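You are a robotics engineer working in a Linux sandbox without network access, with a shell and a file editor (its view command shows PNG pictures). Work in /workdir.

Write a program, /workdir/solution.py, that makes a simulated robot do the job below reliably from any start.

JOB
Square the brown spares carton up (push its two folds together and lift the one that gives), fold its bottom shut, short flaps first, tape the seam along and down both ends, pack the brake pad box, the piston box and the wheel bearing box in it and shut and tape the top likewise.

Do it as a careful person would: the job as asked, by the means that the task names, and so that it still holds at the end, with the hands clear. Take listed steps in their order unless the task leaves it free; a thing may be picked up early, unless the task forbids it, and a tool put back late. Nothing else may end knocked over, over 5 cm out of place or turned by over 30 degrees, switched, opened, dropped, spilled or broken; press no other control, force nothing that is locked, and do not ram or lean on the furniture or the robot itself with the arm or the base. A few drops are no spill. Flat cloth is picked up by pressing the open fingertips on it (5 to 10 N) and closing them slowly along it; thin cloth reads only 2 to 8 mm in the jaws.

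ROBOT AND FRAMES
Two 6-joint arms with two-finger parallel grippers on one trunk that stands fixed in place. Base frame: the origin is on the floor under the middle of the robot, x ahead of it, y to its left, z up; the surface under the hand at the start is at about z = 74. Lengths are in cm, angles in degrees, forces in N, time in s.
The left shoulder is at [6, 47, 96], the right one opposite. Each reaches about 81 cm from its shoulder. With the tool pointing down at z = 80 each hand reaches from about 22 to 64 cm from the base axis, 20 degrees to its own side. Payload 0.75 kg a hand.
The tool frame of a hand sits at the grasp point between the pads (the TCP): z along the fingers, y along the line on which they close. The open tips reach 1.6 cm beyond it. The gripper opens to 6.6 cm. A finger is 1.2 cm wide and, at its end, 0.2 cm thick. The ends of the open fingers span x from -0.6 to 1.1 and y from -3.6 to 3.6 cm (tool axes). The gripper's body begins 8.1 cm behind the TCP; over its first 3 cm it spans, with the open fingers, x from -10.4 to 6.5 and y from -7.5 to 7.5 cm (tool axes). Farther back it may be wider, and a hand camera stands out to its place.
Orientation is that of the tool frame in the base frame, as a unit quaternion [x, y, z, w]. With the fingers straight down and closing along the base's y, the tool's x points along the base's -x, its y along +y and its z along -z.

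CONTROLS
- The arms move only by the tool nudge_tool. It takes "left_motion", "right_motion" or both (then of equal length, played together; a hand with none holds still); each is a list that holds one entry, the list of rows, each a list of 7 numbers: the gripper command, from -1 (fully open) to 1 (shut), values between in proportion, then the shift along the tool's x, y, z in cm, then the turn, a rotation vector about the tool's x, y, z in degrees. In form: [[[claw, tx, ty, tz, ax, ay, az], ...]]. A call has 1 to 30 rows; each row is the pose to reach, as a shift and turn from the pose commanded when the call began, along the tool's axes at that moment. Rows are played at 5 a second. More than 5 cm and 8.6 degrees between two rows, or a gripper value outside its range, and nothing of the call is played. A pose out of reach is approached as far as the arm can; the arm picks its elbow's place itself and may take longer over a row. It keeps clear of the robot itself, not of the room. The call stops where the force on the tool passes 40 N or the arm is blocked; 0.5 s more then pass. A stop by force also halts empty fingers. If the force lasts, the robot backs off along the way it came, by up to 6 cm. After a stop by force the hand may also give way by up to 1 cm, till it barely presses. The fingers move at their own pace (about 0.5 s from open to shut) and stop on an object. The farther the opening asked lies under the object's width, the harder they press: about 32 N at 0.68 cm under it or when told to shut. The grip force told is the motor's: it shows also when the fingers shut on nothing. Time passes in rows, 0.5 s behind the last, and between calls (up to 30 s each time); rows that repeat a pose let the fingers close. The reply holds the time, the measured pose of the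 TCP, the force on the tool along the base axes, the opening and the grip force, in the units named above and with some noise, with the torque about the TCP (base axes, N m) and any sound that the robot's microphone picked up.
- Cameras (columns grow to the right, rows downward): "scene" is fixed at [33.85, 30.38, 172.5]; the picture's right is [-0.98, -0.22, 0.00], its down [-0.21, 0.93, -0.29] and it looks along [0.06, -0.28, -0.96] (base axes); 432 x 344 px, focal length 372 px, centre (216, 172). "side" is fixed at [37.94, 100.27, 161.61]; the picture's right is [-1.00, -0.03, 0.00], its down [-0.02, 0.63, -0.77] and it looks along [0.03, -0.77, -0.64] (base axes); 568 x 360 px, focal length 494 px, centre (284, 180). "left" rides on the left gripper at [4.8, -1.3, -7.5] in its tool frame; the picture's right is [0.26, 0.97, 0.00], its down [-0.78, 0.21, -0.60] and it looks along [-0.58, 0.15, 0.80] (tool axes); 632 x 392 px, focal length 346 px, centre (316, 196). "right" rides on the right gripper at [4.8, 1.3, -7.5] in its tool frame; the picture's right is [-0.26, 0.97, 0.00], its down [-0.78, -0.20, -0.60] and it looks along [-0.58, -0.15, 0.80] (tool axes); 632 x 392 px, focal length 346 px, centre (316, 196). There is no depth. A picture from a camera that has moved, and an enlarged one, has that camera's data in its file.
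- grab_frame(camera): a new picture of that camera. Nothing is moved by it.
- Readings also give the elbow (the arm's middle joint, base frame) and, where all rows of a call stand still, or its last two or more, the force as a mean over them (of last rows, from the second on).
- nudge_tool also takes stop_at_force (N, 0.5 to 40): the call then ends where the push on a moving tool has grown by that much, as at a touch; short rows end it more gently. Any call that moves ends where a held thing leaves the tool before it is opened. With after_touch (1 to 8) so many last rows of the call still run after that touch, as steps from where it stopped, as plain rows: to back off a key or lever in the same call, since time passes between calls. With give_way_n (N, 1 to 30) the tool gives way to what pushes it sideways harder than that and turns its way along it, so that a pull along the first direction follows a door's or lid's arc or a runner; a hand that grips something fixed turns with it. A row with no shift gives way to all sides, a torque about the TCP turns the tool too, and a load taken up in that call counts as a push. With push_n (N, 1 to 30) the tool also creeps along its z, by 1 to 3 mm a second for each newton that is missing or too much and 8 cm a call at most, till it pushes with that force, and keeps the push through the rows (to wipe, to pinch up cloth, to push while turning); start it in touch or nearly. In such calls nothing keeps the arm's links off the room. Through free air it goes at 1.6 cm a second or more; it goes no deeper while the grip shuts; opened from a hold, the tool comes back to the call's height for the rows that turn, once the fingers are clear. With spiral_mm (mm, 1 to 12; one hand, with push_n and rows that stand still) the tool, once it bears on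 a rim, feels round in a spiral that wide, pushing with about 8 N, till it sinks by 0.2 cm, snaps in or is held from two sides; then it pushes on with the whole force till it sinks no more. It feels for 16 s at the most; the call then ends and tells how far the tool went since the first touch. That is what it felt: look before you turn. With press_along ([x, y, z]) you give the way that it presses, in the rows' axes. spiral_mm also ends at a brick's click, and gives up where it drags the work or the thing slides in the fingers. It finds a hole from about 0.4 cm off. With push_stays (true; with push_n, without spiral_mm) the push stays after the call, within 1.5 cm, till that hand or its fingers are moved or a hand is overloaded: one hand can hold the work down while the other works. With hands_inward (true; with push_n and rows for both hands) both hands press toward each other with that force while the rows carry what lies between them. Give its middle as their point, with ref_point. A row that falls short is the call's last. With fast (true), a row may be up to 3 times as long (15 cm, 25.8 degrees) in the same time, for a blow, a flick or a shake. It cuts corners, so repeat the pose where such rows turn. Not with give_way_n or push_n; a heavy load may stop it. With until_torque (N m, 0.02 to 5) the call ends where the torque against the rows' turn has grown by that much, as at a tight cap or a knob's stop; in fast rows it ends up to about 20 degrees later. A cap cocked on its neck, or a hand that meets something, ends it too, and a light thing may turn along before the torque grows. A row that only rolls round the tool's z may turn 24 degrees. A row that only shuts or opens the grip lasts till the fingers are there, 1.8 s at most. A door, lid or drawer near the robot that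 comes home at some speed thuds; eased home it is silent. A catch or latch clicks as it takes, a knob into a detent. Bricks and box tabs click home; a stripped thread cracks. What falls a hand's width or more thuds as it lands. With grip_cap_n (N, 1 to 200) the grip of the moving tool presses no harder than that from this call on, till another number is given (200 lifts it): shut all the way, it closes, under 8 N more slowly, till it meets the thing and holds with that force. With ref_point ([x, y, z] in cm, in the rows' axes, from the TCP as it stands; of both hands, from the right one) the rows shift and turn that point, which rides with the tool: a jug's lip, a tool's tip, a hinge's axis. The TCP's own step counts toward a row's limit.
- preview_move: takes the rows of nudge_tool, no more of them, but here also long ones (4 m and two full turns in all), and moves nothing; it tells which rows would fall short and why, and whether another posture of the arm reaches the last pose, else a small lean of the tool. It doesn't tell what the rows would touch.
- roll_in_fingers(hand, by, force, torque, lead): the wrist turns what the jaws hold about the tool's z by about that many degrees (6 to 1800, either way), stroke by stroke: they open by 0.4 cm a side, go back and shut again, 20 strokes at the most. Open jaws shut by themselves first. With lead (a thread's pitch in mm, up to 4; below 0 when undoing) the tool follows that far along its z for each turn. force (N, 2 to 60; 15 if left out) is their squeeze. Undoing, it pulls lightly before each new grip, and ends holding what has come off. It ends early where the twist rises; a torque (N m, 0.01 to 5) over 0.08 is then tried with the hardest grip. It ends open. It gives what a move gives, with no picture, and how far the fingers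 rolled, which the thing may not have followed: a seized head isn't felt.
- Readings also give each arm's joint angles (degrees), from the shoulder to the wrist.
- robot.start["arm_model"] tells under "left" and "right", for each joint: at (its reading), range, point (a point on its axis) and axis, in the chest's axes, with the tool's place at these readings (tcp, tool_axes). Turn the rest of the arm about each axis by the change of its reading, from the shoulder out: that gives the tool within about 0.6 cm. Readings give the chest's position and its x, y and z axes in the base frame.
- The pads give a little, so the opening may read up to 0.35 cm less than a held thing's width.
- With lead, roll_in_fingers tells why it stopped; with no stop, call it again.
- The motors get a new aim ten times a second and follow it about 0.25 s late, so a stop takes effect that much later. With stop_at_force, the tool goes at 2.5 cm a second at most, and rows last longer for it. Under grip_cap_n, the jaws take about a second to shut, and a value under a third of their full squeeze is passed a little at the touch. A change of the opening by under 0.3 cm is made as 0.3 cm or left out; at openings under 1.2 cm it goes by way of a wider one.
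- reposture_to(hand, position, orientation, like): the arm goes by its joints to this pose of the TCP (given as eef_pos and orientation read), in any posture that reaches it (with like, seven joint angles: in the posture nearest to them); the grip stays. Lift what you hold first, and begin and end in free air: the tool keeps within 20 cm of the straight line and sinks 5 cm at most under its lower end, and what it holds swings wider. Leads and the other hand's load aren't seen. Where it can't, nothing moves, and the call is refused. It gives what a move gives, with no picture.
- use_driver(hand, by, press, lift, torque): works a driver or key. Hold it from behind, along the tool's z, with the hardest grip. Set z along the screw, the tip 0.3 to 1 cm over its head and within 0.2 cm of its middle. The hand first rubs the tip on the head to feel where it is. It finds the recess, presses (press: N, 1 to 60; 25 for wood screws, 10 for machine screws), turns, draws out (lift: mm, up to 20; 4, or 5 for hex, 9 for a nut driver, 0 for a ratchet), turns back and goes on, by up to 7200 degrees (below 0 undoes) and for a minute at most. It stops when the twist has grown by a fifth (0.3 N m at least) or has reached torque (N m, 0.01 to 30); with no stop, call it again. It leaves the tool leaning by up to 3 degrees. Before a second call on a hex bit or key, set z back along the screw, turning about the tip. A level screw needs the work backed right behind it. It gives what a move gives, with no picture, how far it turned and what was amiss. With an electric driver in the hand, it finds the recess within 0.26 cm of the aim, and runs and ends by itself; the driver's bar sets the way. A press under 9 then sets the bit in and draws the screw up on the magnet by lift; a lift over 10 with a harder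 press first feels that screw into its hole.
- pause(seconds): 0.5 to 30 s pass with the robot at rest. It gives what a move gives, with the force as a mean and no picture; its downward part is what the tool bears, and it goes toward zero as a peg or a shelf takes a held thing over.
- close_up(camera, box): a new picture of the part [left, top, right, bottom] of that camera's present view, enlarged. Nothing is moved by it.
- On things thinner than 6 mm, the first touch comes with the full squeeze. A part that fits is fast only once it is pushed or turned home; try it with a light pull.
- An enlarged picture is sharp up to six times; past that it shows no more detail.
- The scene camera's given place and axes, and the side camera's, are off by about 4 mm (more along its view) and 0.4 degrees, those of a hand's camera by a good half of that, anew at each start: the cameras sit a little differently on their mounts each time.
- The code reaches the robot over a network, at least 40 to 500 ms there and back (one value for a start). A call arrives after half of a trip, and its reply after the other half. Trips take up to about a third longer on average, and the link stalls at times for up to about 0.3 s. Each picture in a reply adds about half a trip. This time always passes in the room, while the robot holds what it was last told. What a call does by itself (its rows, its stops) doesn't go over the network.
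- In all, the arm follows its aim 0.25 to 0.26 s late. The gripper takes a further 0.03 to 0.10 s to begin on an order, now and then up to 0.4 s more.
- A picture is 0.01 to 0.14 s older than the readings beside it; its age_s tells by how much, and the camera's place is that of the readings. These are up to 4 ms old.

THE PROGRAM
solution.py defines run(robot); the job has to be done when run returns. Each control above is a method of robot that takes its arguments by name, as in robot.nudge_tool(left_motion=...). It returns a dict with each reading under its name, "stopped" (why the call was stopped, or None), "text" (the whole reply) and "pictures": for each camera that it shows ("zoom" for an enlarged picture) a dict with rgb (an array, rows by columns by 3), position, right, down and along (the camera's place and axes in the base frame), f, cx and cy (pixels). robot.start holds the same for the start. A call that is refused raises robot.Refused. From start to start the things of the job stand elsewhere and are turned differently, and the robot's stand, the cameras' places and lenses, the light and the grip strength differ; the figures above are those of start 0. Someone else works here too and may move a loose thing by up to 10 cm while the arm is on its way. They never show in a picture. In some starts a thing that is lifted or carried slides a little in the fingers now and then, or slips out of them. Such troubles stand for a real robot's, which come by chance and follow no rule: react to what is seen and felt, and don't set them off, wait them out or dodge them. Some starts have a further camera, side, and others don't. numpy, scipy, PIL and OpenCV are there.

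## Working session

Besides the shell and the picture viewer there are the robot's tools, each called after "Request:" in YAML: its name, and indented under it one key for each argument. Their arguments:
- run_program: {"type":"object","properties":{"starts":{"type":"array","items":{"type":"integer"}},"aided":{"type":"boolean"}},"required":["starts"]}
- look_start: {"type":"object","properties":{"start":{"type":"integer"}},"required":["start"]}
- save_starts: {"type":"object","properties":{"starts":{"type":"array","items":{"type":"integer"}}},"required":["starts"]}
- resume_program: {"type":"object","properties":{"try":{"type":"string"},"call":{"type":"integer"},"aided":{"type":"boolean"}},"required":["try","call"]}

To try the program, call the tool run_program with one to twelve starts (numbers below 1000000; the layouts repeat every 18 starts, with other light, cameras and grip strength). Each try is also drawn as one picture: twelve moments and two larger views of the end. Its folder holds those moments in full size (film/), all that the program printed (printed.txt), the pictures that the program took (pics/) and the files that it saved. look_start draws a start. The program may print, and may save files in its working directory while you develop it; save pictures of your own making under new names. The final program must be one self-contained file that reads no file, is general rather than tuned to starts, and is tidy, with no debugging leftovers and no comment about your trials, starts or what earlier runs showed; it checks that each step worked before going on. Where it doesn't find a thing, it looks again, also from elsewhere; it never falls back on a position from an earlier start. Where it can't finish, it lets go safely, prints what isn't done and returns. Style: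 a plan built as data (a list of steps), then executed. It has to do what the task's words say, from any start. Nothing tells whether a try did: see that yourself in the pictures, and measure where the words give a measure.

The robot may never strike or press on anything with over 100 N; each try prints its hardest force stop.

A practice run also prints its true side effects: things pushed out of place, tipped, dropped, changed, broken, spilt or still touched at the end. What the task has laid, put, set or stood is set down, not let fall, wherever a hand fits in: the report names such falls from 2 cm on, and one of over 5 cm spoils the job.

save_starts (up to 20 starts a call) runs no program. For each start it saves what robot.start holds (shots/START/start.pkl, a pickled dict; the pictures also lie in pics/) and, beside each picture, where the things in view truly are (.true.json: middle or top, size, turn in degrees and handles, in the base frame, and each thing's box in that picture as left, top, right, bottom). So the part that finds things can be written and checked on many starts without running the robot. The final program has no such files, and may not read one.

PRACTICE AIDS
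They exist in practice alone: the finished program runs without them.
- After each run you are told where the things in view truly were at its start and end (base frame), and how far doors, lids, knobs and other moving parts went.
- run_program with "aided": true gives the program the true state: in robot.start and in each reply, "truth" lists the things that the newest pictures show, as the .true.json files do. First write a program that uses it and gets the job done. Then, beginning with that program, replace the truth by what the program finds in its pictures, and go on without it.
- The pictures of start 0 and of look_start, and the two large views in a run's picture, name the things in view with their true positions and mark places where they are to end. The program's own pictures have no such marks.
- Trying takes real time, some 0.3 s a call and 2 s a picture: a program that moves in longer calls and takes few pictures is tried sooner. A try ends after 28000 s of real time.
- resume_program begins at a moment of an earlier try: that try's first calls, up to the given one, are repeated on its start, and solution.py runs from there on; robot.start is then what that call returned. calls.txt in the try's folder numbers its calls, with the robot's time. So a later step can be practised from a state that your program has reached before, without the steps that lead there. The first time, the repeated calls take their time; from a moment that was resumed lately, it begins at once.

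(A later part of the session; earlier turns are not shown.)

```bash
cd /workdir && cat dev/dev6.py dev/mk.sh dev/x1.py dev/calls.py dev/sum.py dev/sheet.py dev/sub.py; ls runs | tail -30
```

```text
# ---------------------------------------------------------------- dev helpers
import pickle, os, sys, time, traceback
from PIL import Image
np.set_printoptions(precision=2, suppress=True, linewidth=160)
_LOG = open('log.txt', 'w'); _print = print
def print(*a): _LOG.write(' '.join(str(x) for x in a) + '\n'); _LOG.flush()
def fm(v, n=1): return '(' + ' '.join(f'{x:.{n}f}' for x in np.ravel(v)).replace('-0 ', '0 ') + ')'
FROM = None; MARKS = True; UNTIL = 99; KEEP = True
class Dev(Job):
    def __init__(s, robot):
        s.truth = {}; s.hist = {}; s.mem = {}; s.nview = 0; s.tag = ''; s.vlog = []; s.stepno = 0
        if FROM: robot.start['pictures'] = pickle.load(open('/workdir/shots/0/start.pkl', 'rb'))['pictures']
        super().__init__(robot)
        if FROM:
            hist = pickle.load(open(f'/workdir/runs/{FROM}/state.pkl', 'rb')); t = robot.start['clock']
            k = min(hist, key=lambda x: abs(x - t)); tr = s.truth; fresh = s.things; s.__dict__.update(pickle.loads(hist[k])); s.truth.update(tr)
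            for n, th in s.things.items(): th.forms, th.colours = fresh[n].forms, fresh[n].colours
            s.hist = {a: v for a, v in hist.items() if a <= k}; print('resumed', t, k); s.take(robot.start)
    def note(s, r):
        for t in r.get('truth', []) or []: s.truth[t['name'].replace('brown spares carton', 'C').replace('red tape', 'tape')] = dict(t, seen=getattr(s,'reply',r)['clock'])
        ex = [f'{k}={r[k]}' for k in r if 'cx and cy' not in k and not k.startswith(('stops so', 'left_', 'right_', 'chest', 'left joints', 'right joints')) and k not in ('stopped', 'text', 'clock', 'truth', 'pictures', 'arm_model', 'taken')]
        if r.get('stopped'): ex.append('STOPPED ' + str(r['stopped']))
        if ex: print('   >>', r.get('clock'), ex)
    def take(s, r):
        s.note(r); return super().take(r)
    def save(s):
        s.hist[s.reply['clock']] = pickle.dumps({k: v for k, v in s.__dict__.items() if k not in ('robot', 'reply', 'hist', 'vlog', 'last_fit')})
    def dump(s):
        pickle.dump(s.hist, open('state.pkl', 'wb'))
        for d in s.vlog:
            for k in ('tints', 'features'): d['view'].__dict__.pop(k, 0)
        if KEEP: pickle.dump((s.arms, s.vlog, s.bare), open('views.pkl', 'wb'))
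    def snap(s, hand):
        robot = s.robot
        class Tap:
            def grab_frame(_, **k): r = robot.grab_frame(**k); s.note(r); return r
        s.robot = Tap()
        try: v = super().snap(hand)
        finally: s.robot = robot
        f = sys._getframe(1); names = []
        while f and len(names) < 6: names.append(f.f_code.co_name); f = f.f_back
        s.tag = next((n for n in names if n in ('calibrate', 'survey', 'locate', 'confirm', 'see_hold', 'tape_shows')), '')
        s.nview += 1; s.vlog.append(dict(n=s.nview, tag=s.tag, t=s.reply['clock'], view=v, truth=dict(s.truth), blocks=dict(s.blocks), hold=s.arms[hand].hold, things={n: (t.spot, t.form) for n, t in s.things.items()}))
        if s.tag != 'calibrate': Image.fromarray(v.rgb).save(f'v{s.nview:03d}{s.tag[:4]}{hand[0]}.jpg', quality=85)
        return v
    def pic(s, cam, name=None, box=None):
        r = s.robot.grab_frame(camera=cam) if box is None else s.robot.close_up(camera=cam, box=[int(b) for b in box]); s.note(r)
        p = r['pictures'][cam if box is None else 'zoom']
        if name: Image.fromarray(p['rgb']).save(name + '.png')
        return p
    def zoom(s, cam, Xp, half, name=None):
        p = s.mem.get(cam)
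        if p is None: p = s.mem[cam] = {k: (v.shape if k == 'rgb' else v) for k, v in s.pic(cam).items()}
        d = np.asarray(Xp) - p['position']; z = d @ p['along']; u = p['cx'] + p['f'] * (d @ p['right']) / z; v = p['cy'] + p['f'] * (d @ p['down']) / z
        H, W = p['rgb'][:2]; r = half * p['f'] / z; rw = r * W / H
        try: return s.pic(cam, name, [max(0, u - rw), max(0, v - r), min(W, u + rw), min(H, v + r)])
        except s.robot.Refused: return s.pic(cam, name)
    def true_pose(s, name):
        T = s.truth
        if name == CARTON:
            if 'C' in T and 'C back wall' in T: return (vec(*T['C']['centre']) + T['C back wall']['centre']) / 2, T['C']['yaw']
        elif name in T: return vec(*(T[name]['handles'][0] if name == GUN else T[name]['centre'])), T[name]['yaw']
    def flaps(s):
        T = s.truth; o = 'W' + fm([T['C ' + k]['now'] for k in ('left wall', 'right wall') if 'C ' + k in T][:1], 0)
        for e in ('bottom', 'top'): o += ' ' + e[0] + fm([T.get(f'C {k} {e} flap', {'now': np.nan})['now'] for k in ('left', 'right', 'front', 'back')], 0)
        return o if 'C' in T else ''
    def convinces(s, thing, form, fits):
        ok = super().convinces(thing, form, fits); f = fits[form]; tp = s.true_pose(thing.name)
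        e = '' if tp is None else 'err' + fm([*(f.values[:2] - tp[0][:2]), wrap(f.values[2] - tp[1], 180)], 2)
        rest = sorted((g.best - f.best, k) for k, g in fits.items() if k != form)[-1:]
        print(f"  [{s.reply['clock']:.0f}] v{s.nview} {'ok ' if ok else 'NO '}{thing.name[:6]} {form[1] if thing.name == CARTON else '' if form == next(iter(thing.forms)) else form} {fm(f.values)} {e} mis {f.misfit:.3f} firm {f.firmness((.6, .6, 4)):.0f}",
              *[f'next {k[1]} {d:.0f} {s.flaps()}' for d, k in rest if thing.name == CARTON])
        return ok
    def judge(s, thing, wrong, seen):
        tp = s.true_pose(thing.name); e = '' if tp is None else 'err' + fm([*(thing.spot.middle - tp[0])[:2], wrap(heading(thing.spot.along) - tp[1], 180)], 2)
        print(f"  [{s.reply['clock']:.0f}] v{s.nview} confirm {thing.name[:6]} {wrong}/{seen} {e}"); super().judge(thing, wrong, seen)
    def see_hold(s, hand):
        try: return super().see_hold(hand)
        finally:
            a = s.arms[hand]; f = s.__dict__.get('last_fit'); p, R = a.pose; n = a.hold.thing.name; o = ''
            if n in s.truth:
                t = s.truth[n]; own = vec(0, 0, 2.9) if n == GUN else vec(0, 0, a.hold.thing.form[2] / 2); tp = s.true_pose(n)[0]
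                o = 'err' + fm(a.hold.points(own) - R.T @ (tp - p))
                if n == GUN: d = R.T @ (vec(*t['centre']) - tp); o += f' piv {a.hold.pivot:.1f} true {heading((-d[0], d[2])):.1f}'
            if f: print(f"  [{s.reply['clock']:.0f}] v{s.nview} hold {n[:6]} {fm(f.values)} mis {f.misfit:.3f} w {s.width(hand)} {o}")
    def locate(s, thing):
        v = super().locate(thing)
        if not any(a.hold or a.force.any() for a in s.arms.values()): s.save()
        return v
    def shut_flaps(s): super().shut_flaps(); s.pic('scene'); s.state('shut', 'l')
    def tape_shows(s):
        r = super().tape_shows(); print('  tape', r, fm([min(s.last_shares[a:b]) for a, b in ((0, 11), (11, 16), (16, 27), (27, 32))], 2)); return r
    def state(s, tag='', hands=''):
        o = f'  [{s.reply["clock"]:.1f}] {tag} '; tp = s.true_pose(CARTON)
        if tp: o += f"C{fm(tp[0])} y{tp[1]:.0f} " + s.flaps()
        for h in hands:
            h = {'l': 'left', 'r': 'right'}[h]; a = s.arms[h]; p, R = a.pose_of(a.aim); m = a.point(a.at)
            o += f" |{h[0]} e{fm(m - p - R @ a.at)} F{fm(s.reply.get(h + '_mean force', s.reply[h + '_contact_force']), 0)}"
        print(o.replace('-0)', '0)'))
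    def mark(s, tag):
        a = s.arms['right']; r = a.point(a.at); o = ''
        if MARKS:
            s.n = getattr(s, 'n', 0) + 1; s.zoom('scene', r if a.hold else s.carton.spot.at(up=6), 16 if a.hold else 20, f'm{s.n:02d}{tag}')
            if GUN in s.truth and a.hold:
                t = s.truth[GUN]; H = vec(*t['handles'][0]); d = unit(t['centre'] - H); w = unit(cross(d, a.pose[1][:, 1])); u = turn(w, -10.25) @ d
                c, y = s.true_pose(CARTON); b = spot_at(*c[:2], -90 + wrap(y + 90, 180), c[2] + 5.25)
                o = 'roller' + fm((H + 23.75 * u - 3.55 * cross(w, u) - b.middle) @ b.axes) + ' slant %.0f' % math.degrees(math.atan2(-u @ b.along, -u[2]))
        s.state(tag + ' ' + o, 'lr')
def main(b):
    while b.stepno < min(len(PLAN), UNTIL):
        step = PLAN[b.stepno]; b.save(); print(f"== {b.stepno} [{b.reply['clock']:.1f}] {step.words}")
        if not carry_out(b, step): print('GAVE UP'); break
        b.stepno += 1
    b.save(); _print('reached step', b.stepno, 'of', len(PLAN))
def run(robot):
    import types; m = types.ModuleType(__name__); m.__dict__.update(globals()); sys.modules[__name__] = m
    b = Dev(robot); t = time.time()
    try: main(b)
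    except Trouble as e: print('TROUBLE', e, traceback.format_exc()[-500:])
    except Exception as e: print('CRASH', traceback.format_exc()[-1500:])
    print('real', round(time.time() - t), 'clock', b.reply['clock']); b.dump()
#!/bin/bash
# mk.sh [python lines...] : dev build
cd /workdir; cat src/[a-y]_*.py dev/dev6.py > solution.py; for a in "$@"; do if [ -f "$a" ]; then cat "$a"; else echo "$a"; fi >> solution.py; done; python3 -m py_compile solution.py && echo ok
def _both(s, stages, **o):
    f = sys._getframe(1).f_code.co_name
    if f != WATCH: return Job.both(s, stages, **o)
    for k in range(0, len(stages), EVERY):
        Job.both(s, stages[k:k + EVERY], **dict(o, hold=0))
        s.n = getattr(s, 'n', 0) + 1; s.zoom('scene', s.carton.spot.at(up=14), 20, f'm{s.n:02d}')
        s.state('F%.0f' % np.linalg.norm(s.arms['right'].force), 'lr')
        if s.n >= LAST: raise SystemError
Dev.both = _both
_i=Dev.__init__
def _init(s,r): _i(s,r); s.n=0
Dev.__init__=_init
import sys,re
R='/workdir/runs/'+sys.argv[1]; C=[(int(l.split()[0]),float(l.split()[1]),l.split()[3]) for l in open(R+'/calls.txt') if l[0].isdigit()]
for l in open(R+'/log.txt'):
    m=re.match(r'== (\d+) \[([\d.]+)\] (.*)',l)
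    if m: t=float(m[2]); print('\n'+m[1],m[3][:14],'call',[n for n,c,k in C if abs(c-t)<0.06][:1],end='; ')
    m=re.match(r'  \[(\d+)\] v(\d+) ok (\w+)',l)
    if m and len(sys.argv)>2: t=float(m[1]); print(m[3][:4],m[1],[n for n,c,k in C if abs(c-t)<0.9 and k=='grab_frame'][-1:],end=' ')
print()
import sys,glob,re,os
runs=sorted(glob.glob('/workdir/runs/*'),key=lambda r:int(os.path.basename(r).split('_')[0]))
sel=[r for r in runs if any(os.path.basename(r).startswith(a) for a in sys.argv[1:])] if len(sys.argv[1])>2 else runs[-int(sys.argv[1]):]
for r in sel:
    if not os.path.exists(r+'/log.txt'): print(os.path.basename(r),open(r+'/printed.txt').read()[-600:]); continue
    L=open(r+'/log.txt').read().split('\n'); o=[]; step=''; across=[]; mis=0; conf=0
    for i,l in enumerate(L):
        if l.startswith('=='): step=l.split(']')[0][3:]+']'
        if l.startswith('Trouble'): o.append(f'   {step} {l.split(": ",1)[1][:70]} <- {L[i-1].strip()[:95]}')
        if l.startswith(('GAVE','CRASH','TROUBLE')): o.append('   '+(l if l[0]=='G' else '\n'.join(L[i:])[-500:]))
        if 'STOPPED' in l or re.search('thud|crack|heard=[^rs]',l): o.append(l[:120])
        m=re.search(r'(stick|top|over) roller\((\S+) (\S+) (\S+)\)',l)
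        if m: across.append(m[3])
        m=re.search(r' ok .* mis (\S+)',l)
        if m: mis=max(mis,float(m[1]))
        m=re.search(r'confirm .{6} (\d+)/(\d+)',l)
        if m and not L[i+1].startswith('Trouble'): conf=max(conf,int(m[1])/(0.05*int(m[2])+100))
    print(os.path.basename(r),step,L[-2],'| across',' '.join(across),f'| mis {mis} conf {conf:.2f}'); 
    if o: print('\n'.join(o))
import sys,glob
from PIL import Image, ImageDraw
def sheet(fs,cols,out,scale=1.0):
    ims=[Image.open(f).convert('RGB') for f in fs]
    w=int(max(i.size[0] for i in ims)*scale); h=int(max(i.size[1] for i in ims)*scale)
    S=Image.new('RGB',(w*cols,h*((len(ims)+cols-1)//cols)))
    for i,(f,im) in enumerate(zip(fs,ims)):
        im=im.resize((int(im.size[0]*scale),int(im.size[1]*scale)),Image.LANCZOS)
        ImageDraw.Draw(im).text((3,3),f.split('/')[-1][:-4],fill=(0,255,0))
        S.paste(im,((i%cols)*w,(i//cols)*h))
    S.save(out)
if __name__=='__main__':
    cols=int(sys.argv[1]); scale=float(sys.argv[2]); sheet(sys.argv[3:],cols,'/workdir/tmp/a.png',scale)
def sub(path, a, b, n=1):
    import glob
    path=glob.glob('/workdir/src/'+path+'*.py')[0] if '/' not in path else path
    s=open(path).read(); assert a in s, (path,a); open(path,'w').write(s.replace(a,b) if n==0 else s.replace(a,b,n))
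075_start0
076_start0
077_start0
078_start0
079_start0
080_start0
081_start0
082_start0
083_start0
083_start10
084_start10
085_start0
086_start0
087_start0
088_start0
089_start0
090_start0
091_start1
091_start2
091_start3
091_start4
092_start3
093_start3
094_start3
095_start3
096_start3
097_start3
098_start1
099_start1
100_start1
```

```bash
cd /workdir && cat cal/load.py cal/t5.py dev/m4.sh dev/mock3.py dev/m4.py 2>/dev/null; nproc; free -g; grep -h " ok carton" runs/088_start0/log.txt runs/089_start0/log.txt runs/091_start[14]/log.txt | cut -c1-190
```

```text
import pickle,time,glob,sys,types,builtins
for f in sorted(glob.glob('/workdir/src/[a-y]_*.py')): exec(compile(open(f).read(),f.split('/')[-1],'exec'))
from PIL import Image
np.set_printoptions(precision=2, suppress=True, linewidth=170)
def fm(v, n=1): return '(' + ' '.join(f'{x:.{n}f}' for x in np.ravel(v)) + ')'
G=globals()
class U(pickle.Unpickler):
    def find_class(s,m,n): return G[n] if n in G and 'run_path' in m else super().find_class(m,n)
class Fake:
    Refused=KeyError
    def __init__(s,k=0): s.start=pickle.load(open(f'/workdir/shots/{k}/start.pkl','rb'))
W=Job(Fake())
def load(run):
    run=glob.glob(f'/workdir/runs/{run}*')[0] if '_start' not in run else '/workdir/runs/'+run
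    arms,vlog,bare=U(open(f'{run}/views.pkl','rb')).load(); W.bare=bare
    for d in vlog: d['view'].locate()
    return {d['n']:d for d in vlog}
def at(d):
    W.blocks=dict(d['blocks'])
    for n,(s,f) in d['things'].items(): W.things[n].spot,W.things[n].form=s,f
    return d['view']
def outline(view,hulls,img=None,col=(0,255,0)):
    img=view.rgb.copy() if img is None else img; m=cover(view,hulls)
    cv2.drawContours(img,cv2.findContours(m,cv2.RETR_LIST,cv2.CHAIN_APPROX_NONE)[0],-1,col,1); return img
def grey(score): return np.uint8(127*(1+score[...,None]*np.ones(3)))
def sheet(ims,cols,scale=1):
    ims=[cv2.resize(i,None,fx=scale,fy=scale,interpolation=cv2.INTER_AREA) for i in ims]; ims+=[0*ims[0]]*(-len(ims)%cols)
    Image.fromarray(np.vstack([np.hstack(ims[i:i+cols]) for i in range(0,len(ims),cols)])).save('/workdir/tmp/a.png')
def show(L,items,cols=4,scale=0.5):
    ims=[]
    for n,name in items:
        v=at(L[n]); t=W.things[name]; h=L[n]['hold']
        hulls=[v.tool[0]+h.points(x)@v.tool[1].T for x in t.shape] if h else t.spot.holds(t.shape) if t.spot else []
        ims+=[outline(v,hulls),outline(v,hulls,grey(W.scores(t,[v],hulls)[0]))]
    sheet(ims,cols,scale)
exec(open('/workdir/cal/load.py').read())
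L=load(sys.argv[1]); N={'c':CARTON,'g':GUN,'b':BRAKE,'p':PISTON,'w':BEARING}
show(L,[(int(a[:-1]),N[a[-1]]) for a in sys.argv[2:]],4,0.5)
cd /workdir; python3 dev/m4.py 0 1 2 3 4 5 6 7 8 > tmp/o1.txt 2>&1 & python3 dev/m4.py 9 10 11 12 13 14 15 16 17 > tmp/o2.txt 2>&1; wait; cat tmp/o1.txt tmp/o2.txt | sed 's/ box//; s/     park//; s/ left / /; s/ pad//; s/wheel //' | tr '\n' ' ' | sed 's/\(True\|False\) \([0-9]*\)/\1 \2\n/g' | cut -c1-330
import pickle,time,glob,sys,json
for f in sorted(glob.glob('/workdir/src/[a-y]_*.py')): exec(compile(open(f).read(),f.split('/')[-1],'exec'))
np.set_printoptions(precision=1, suppress=True, linewidth=160)
def fm(v, n=0): return '(' + ' '.join(f'{x:.{n}f}' for x in np.ravel(v)) + ')'
class Fake:
    Refused=KeyError
    def __init__(s,k): s.start=pickle.load(open(f'/workdir/shots/{k}/start.pkl','rb'))
class Mock(Job):
    rows=0; quiet=False
    def __init__(s,r): super().__init__(r); s.swept=[]
    def play(s,rows,**o):
        s.rows+=max(map(len,rows.values())); f=sys._getframe(1); n=[]
        while f: n.append(f'{f.f_code.co_name}:{f.f_lineno}') if f.f_code.co_filename.startswith('j_') and f.f_code.co_name!='both' else 0; f=f.f_back
        for h,st in rows.items():
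            a=s.arms[h]; skip=('carton','table')+((GUN,) if h=='right' and 'gun' in str(n) else ())+(HANDS if len(rows)>1 else ())+(tuple(BOXES) if any(w in str(n) for w in('pick','release','grasp')) else ())
            g=s.gauge(h,skip); Q=np.array([a.aim]+[x[0] for x in st])
            c=min(g(q) for q in Q); j=np.abs(np.diff(Q,axis=0)).max(); d=max(np.linalg.norm(a.links(q)[1][3]-a.shoulder) for q in Q); rm=min(map(a.room,Q))
            if not s.quiet and (c<0.3 or j>16 or d>59.3 or rm<5): print(f'   {n[:2]} {h} clear {c:.1f} jump {j:.0f} reach {d:.1f} room {rm:.0f}',fm(Q[0]),fm(Q[-1]))
            if sys._getframe(1).f_code.co_name!='glide' and not any(w in str(n) for w in('pack','aside','gun')): s.swept+=[np.c_[balls_of(a,x[0],x[1])] for x in st]
            a.aim,a.claw,a.force,a.at=st[-1]; a.read=a.aim-a.offset
    def snap(s,h): return True
    def match(s,thing,views,forms): thing.fresh=True; return True
    def confirm(s,thing,*h): thing.fresh=False; s.w=2.1 if thing is s.gun else thing.form[1]
    def width(s,h): return s.w
    def see_hold(s,h):
        a=s.arms[h]
        if a.hold.thing is s.gun:
            lean=math.degrees(math.acos(-a.pose[1][2,2]))
            if a.hold.pivot<103: a.hold=a.hold.moved(0,0,lean+64-a.hold.pivot)
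        return 0,0,0
    def mark(s,t): pass
    def tape_shows(s):
        body=s.body; s.carton.fresh=True
        v=[s.views_from(hand, (s.viewpoint(hand, body.at(-side * far, -aside, up), body.at(-side * 7, 0, 4), spin) for far, aside, up in ((32, 6, 22), (28, 8, 26), (24, 8, 28)) for spin in (0, 40, -40))) for hand,side in SIDES.items()]
        return all(v)
    def lies_in_carton(s,box): s.locate(s.carton); return box.name not in s.blocks
    def set_down(s,h,spot): print('     park',s.arms[h].hold.thing.name,h,fm(s.arms[h].hold.thing.spot.middle[:2]),'->',fm(spot.middle[:2]),round(heading(spot.along))); super().set_down(h,spot)
def play(b,first=2):
    for step in PLAN[first:]:
        t=time.time(); r=b.rows
        try: step.action(b)
        except Trouble as e:
            import traceback; print('TROUBLE',step.words,e,[f'{x.name}:{x.lineno}' for x in traceback.extract_tb(e.__traceback__) if x.filename.startswith('j_')]); return False
        if not b.quiet: print(f'{step.words}: rows {b.rows-r} cpu {time.time()-t:.1f}')
    return True
# offline: whole plan on the 18 layouts from truth (generic leaflet)
exec(open('/workdir/dev/mock3.py').read())
for k in map(int,sys.argv[1:]):
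    T={}
    for f in glob.glob(f'/workdir/shots/{k}/pics/*.true.json'):
        j=json.load(open(f)); j=j if isinstance(j,list) else j.get('things',j)
        for t in j: T[t['name']]=t
    b=Mock(Fake(k)); b.quiet=True; del b.blocks['unknown']; b.blocks['leaflet']=[Block(vec(72,-11.6,87.3),turn(Y,28),vec(0.4,21,15))]
    c=T.get('brown spares carton'); sp=spot_at(*c['centre'][:2],c['yaw'],74) if c else spot_at(36,-10,-90,74)
    b.put(b.carton,Spot(sp.at(7.5),sp.along)); b.put(b.gun,spot_at(*{6:(35,-65.2),8:(30,-55.2),14:(30,-55.2)}.get(k,(35,-45.2)),0,74))
    for n in BOXES: b.put(b.things[n],spot_at(*T[n]['centre'][:2],T[n]['yaw'],74))
    for t in b.things.values(): t.fresh=True
    b.bare[18:,:110]=True; t=time.time(); print(k); ok=play(b); print('  ',ok,round(time.time()-t))
2
               total        used        free      shared  buff/cache   available
Mem:               3           0           3           0           0           3
Swap:              0           0           0
  [189] v25 ok carton 2 (42.3 -10.8 -94.2) err(-0.33 0.54 -0.18) mis 0.007 firm 1410 next 12 -3889 W(2) b(0 0 0 0) t(0 nan 0 0)
  [248] v29 ok carton 80 (42.7 -5.0 -94.8) err(-0.36 0.35 0.24) mis 0.032 firm 956 next 68 -1246 W(78) b(0 0 0 0) t(0 0 0 0)
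  [298] v33 ok carton open (40.3 0.7 -91.2) err(-0.32 0.48 -0.19) mis 0.035 firm 1127 next shorts in -9366 W(86) b(0 0 0 0) t(0 0 0 0)
  [346] v37 ok carton front in (40.3 0.7 -90.7) err(-0.31 0.32 0.29) mis 0.013 firm 1742 next folded -3859 W(88) b(88 80 27 -2) t(0 0 -1 2)
  [406] v41 ok carton folded (40.0 0.7 -90.9) err(-0.33 0.34 0.08) mis 0.012 firm 1409 next shut -291 W(88) b(88 88 27 29) t(0 0 2 -1)
  [457] v45 ok carton shut (40.5 -16.1 -100.4) err(-0.11 0.31 -0.43) mis 0.014 firm 1451 next folded -342 W(90) b(84 84 27 27) t(0 0 1 -0)
  [487] v49 ok carton shut (40.5 -16.1 -100.3) err(-0.10 0.34 -0.34) mis 0.014 firm 1463 next folded -130 W(90) b(84 84 27 27) t(0 0 1 -0)
  [499] v51 ok carton folded (40.5 -16.1 -100.5) err(-0.18 0.39 -0.52) mis 0.018 firm 678 next shut -2493 W(90) b(84 84 27 27) t(0 0 1 -0)
  [577] v58 ok carton shut (38.0 -16.1 -101.9) err(-0.15 0.39 0.11) mis 0.018 firm 1511 next folded -3823 W(90) b(87 87 51 52) t(0 0 1 1)
  [590] v60 ok carton shut (37.9 -16.2 -101.3) err(-0.22 0.28 0.65) mis 0.075 firm 600 next folded -2681 W(90) b(87 87 51 52) t(0 0 1 1)
  [642] v65 ok carton shut (40.7 -16.1 -101.2) err(-0.08 0.44 -0.24) mis 0.016 firm 1437 next folded -2403 W(90) b(87 87 51 51) t(0 0 1 1)
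  [670] v69 ok carton shut (40.7 -16.0 -101.2) err(-0.08 0.45 -0.16) mis 0.018 firm 1448 next folded -2592 W(90) b(87 87 51 51) t(0 0 1 1)
  [682] v71 ok carton shut (40.7 -16.1 -101.0) err(-0.10 0.39 0.04) mis 0.082 firm 768 next folded -2595 W(90) b(87 87 51 51) t(0 0 1 1)
  [455] v45 ok carton folded (40.6 -16.1 -100.8) err(-0.09 0.35 0.18) mis 0.015 firm 1586 next pressed -744 W(90) b(84 84 27 27) t(0 0 1 -0)
  [626] v53 ok carton shut (40.3 -16.2 -102.6) err(-0.15 0.43 0.41) mis 0.006 firm 683 next pressed -2060 W(90) b(90 90 90 90) t(0 0 -1 2)
  [634] v55 ok carton shut (40.3 -16.1 -102.4) err(-0.12 0.45 0.61) mis 0.010 firm 724 next pressed -2735 W(90) b(90 90 90 90) t(0 0 -1 2)
  [803] v64 ok carton shut (40.7 -16.4 -103.4) err(-0.17 0.35 0.58) mis 0.008 firm 759 next pressed -1957 W(90) b(90 90 90 90) t(0 0 -1 2)
  [868] v68 ok carton open (40.9 0.5 -90.6) err(-0.33 0.49 0.43) mis 0.015 firm 1474 next front in -5549 W(90) b(90 90 90 90) t(1 1 -1 1)
  [874] v70 ok carton open (40.9 0.5 -90.7) err(-0.34 0.47 0.26) mis 0.024 firm 1223 next front in -5257 W(90) b(90 90 90 90) t(1 1 -1 1)
  [935] v75 ok carton open (40.9 0.5 -90.8) err(-0.34 0.51 0.17) mis 0.074 firm 1485 next front in -5291 W(90) b(90 90 90 90) t(1 1 -1 1)
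  [941] v77 ok carton open (40.9 0.5 -90.7) err(-0.33 0.52 0.26) mis 0.071 firm 1482 next front in -5337 W(90) b(90 90 90 90) t(1 1 -1 1)
  [997] v82 ok carton open (40.8 0.5 -90.6) err(-0.36 0.48 0.35) mis 0.099 firm 1531 next front in -5339 W(90) b(90 90 90 90) t(1 1 -1 1)
  [1003] v84 ok carton open (40.8 0.5 -90.7) err(-0.38 0.48 0.29) mis 0.095 firm 1600 next front in -5312 W(90) b(90 90 90 90) t(1 1 -1 1)
  [1063] v89 ok carton open (40.8 0.5 -90.9) err(-0.36 0.52 0.08) mis 0.086 firm 1555 next front in -5514 W(90) b(90 90 90 90) t(1 1 -1 1)
  [1116] v93 ok carton front in (40.8 0.5 -90.8) err(-0.39 0.49 0.19) mis 0.018 firm 1556 next shorts in -1140 W(90) b(90 90 90 90) t(84 84 -1 26)
  [1179] v97 ok carton folded (40.8 0.5 -90.5) err(-0.34 0.45 0.47) mis 0.018 firm 1470 next pressed -1503 W(90) b(90 90 90 90) t(84 84 26 26)
  [1226] v102 ok carton folded (39.4 -15.5 -100.9) err(-0.26 0.45 0.06) mis 0.015 firm 1269 next pressed -2194 W(90) b(90 90 90 90) t(84 84 26 26)
  [1390] v110 ok carton shut (39.0 -15.5 -102.9) err(-0.21 0.21 0.09) mis 0.031 firm 870 next pressed -2186 W(90) b(90 90 90 90) t(90 90 90 90)
  [1397] v112 ok carton shut (39.0 -15.6 -102.5) err(-0.20 0.14 0.47) mis 0.039 firm 658 next pressed -2328 W(90) b(90 90 90 90) t(90 90 90 90)
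  [1564] v121 ok carton shut (39.1 -16.1 -102.4) err(-0.16 0.18 0.62) mis 0.037 firm 800 next pressed -2173 W(90) b(90 90 90 90) t(90 90 90 90)
  [118] v19 ok carton 2 (46.1 -12.1 -83.0) err(0.41 0.27 0.01) mis 0.002 firm 2572
  [146] v22 ok carton 2 (46.0 -12.1 -82.3) err(0.40 0.32 0.71) mis 0.000 firm 2314 next 12 -3147 W(2) b(0 0 0 0) t(0 0 0 0)
  [247] v33 ok carton 2 (42.0 -10.3 -89.4) err(0.37 0.32 0.56) mis 0.000 firm 1930 next 12 -2997 W(2) b(0 0 0 0) t(0 0 0 0)
  [298] v37 ok carton 32 (37.4 -7.3 -78.8) err(0.22 0.40 0.20) mis 0.004 firm 3083 next 22 -6660 W(30) b(0 1 0 0) t(0 1 1 0)
  [359] v41 ok carton 80 (36.5 -2.7 -78.8) err(0.32 0.15 -0.80) mis 0.007 firm 1940 next 90 -3984 W(78) b(0 1 0 0) t(0 1 1 0)
  [413] v45 ok carton open (41.0 0.6 -89.6) err(0.33 0.47 -0.60) mis 0.018 firm 1665 next shorts in -17179 W(86) b(0 1 0 0) t(0 1 0 1)
  [122] v19 ok carton 2 (41.2 -15.0 -85.2) err(0.07 -0.60 -0.21) mis 0.006 firm 2388
  [196] v28 ok carton 2 (41.8 -10.5 -91.3) err(0.04 -0.46 -1.28) mis 0.003 firm 1753 next 12 -3945 W(2) b(0 0 0 0) t(0 0 0 0)
  [233] v32 ok carton 22 (43.8 -8.0 -88.2) err(-0.06 -0.34 -1.19) mis 0.004 firm 1271 next 12 -3533 W(19) b(0 1 1 -0) t(0 1 1 -1)
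  [285] v36 ok carton 80 (43.5 -2.9 -86.9) err(-0.01 -0.68 0.06) mis 0.011 firm 1586 next 90 -3387 W(77) b(0 1 1 -0) t(0 1 0 -1)
  [333] v40 ok carton open (40.6 0.4 -90.8) err(0.32 -0.62 -0.77) mis 0.036 firm 1494 next shorts in -14257 W(86) b(0 1 1 -0) t(0 1 1 -1)
  [374] v44 ok carton front in (40.5 0.7 -90.2) err(0.28 -0.43 -1.19) mis 0.008 firm 1863 next shorts in -3973 W(88) b(87 82 30 -2) t(0 1 0 2)
  [431] v48 ok carton folded (40.2 0.7 -91.2) err(0.20 -0.37 -1.24) mis 0.027 firm 1576 next pressed -1146 W(90) b(84 84 30 29) t(0 1 2 -0)
  [479] v53 ok carton folded (41.1 -16.1 -97.8) err(0.04 -0.52 -0.84) mis 0.023 firm 1569 next pressed -1968 W(90) b(84 84 30 29) t(0 1 1 0)
  [509] v56 ok carton shut (37.9 -15.2 -110.5) err(0.04 -0.26 -0.53) mis 0.019 firm 827
```

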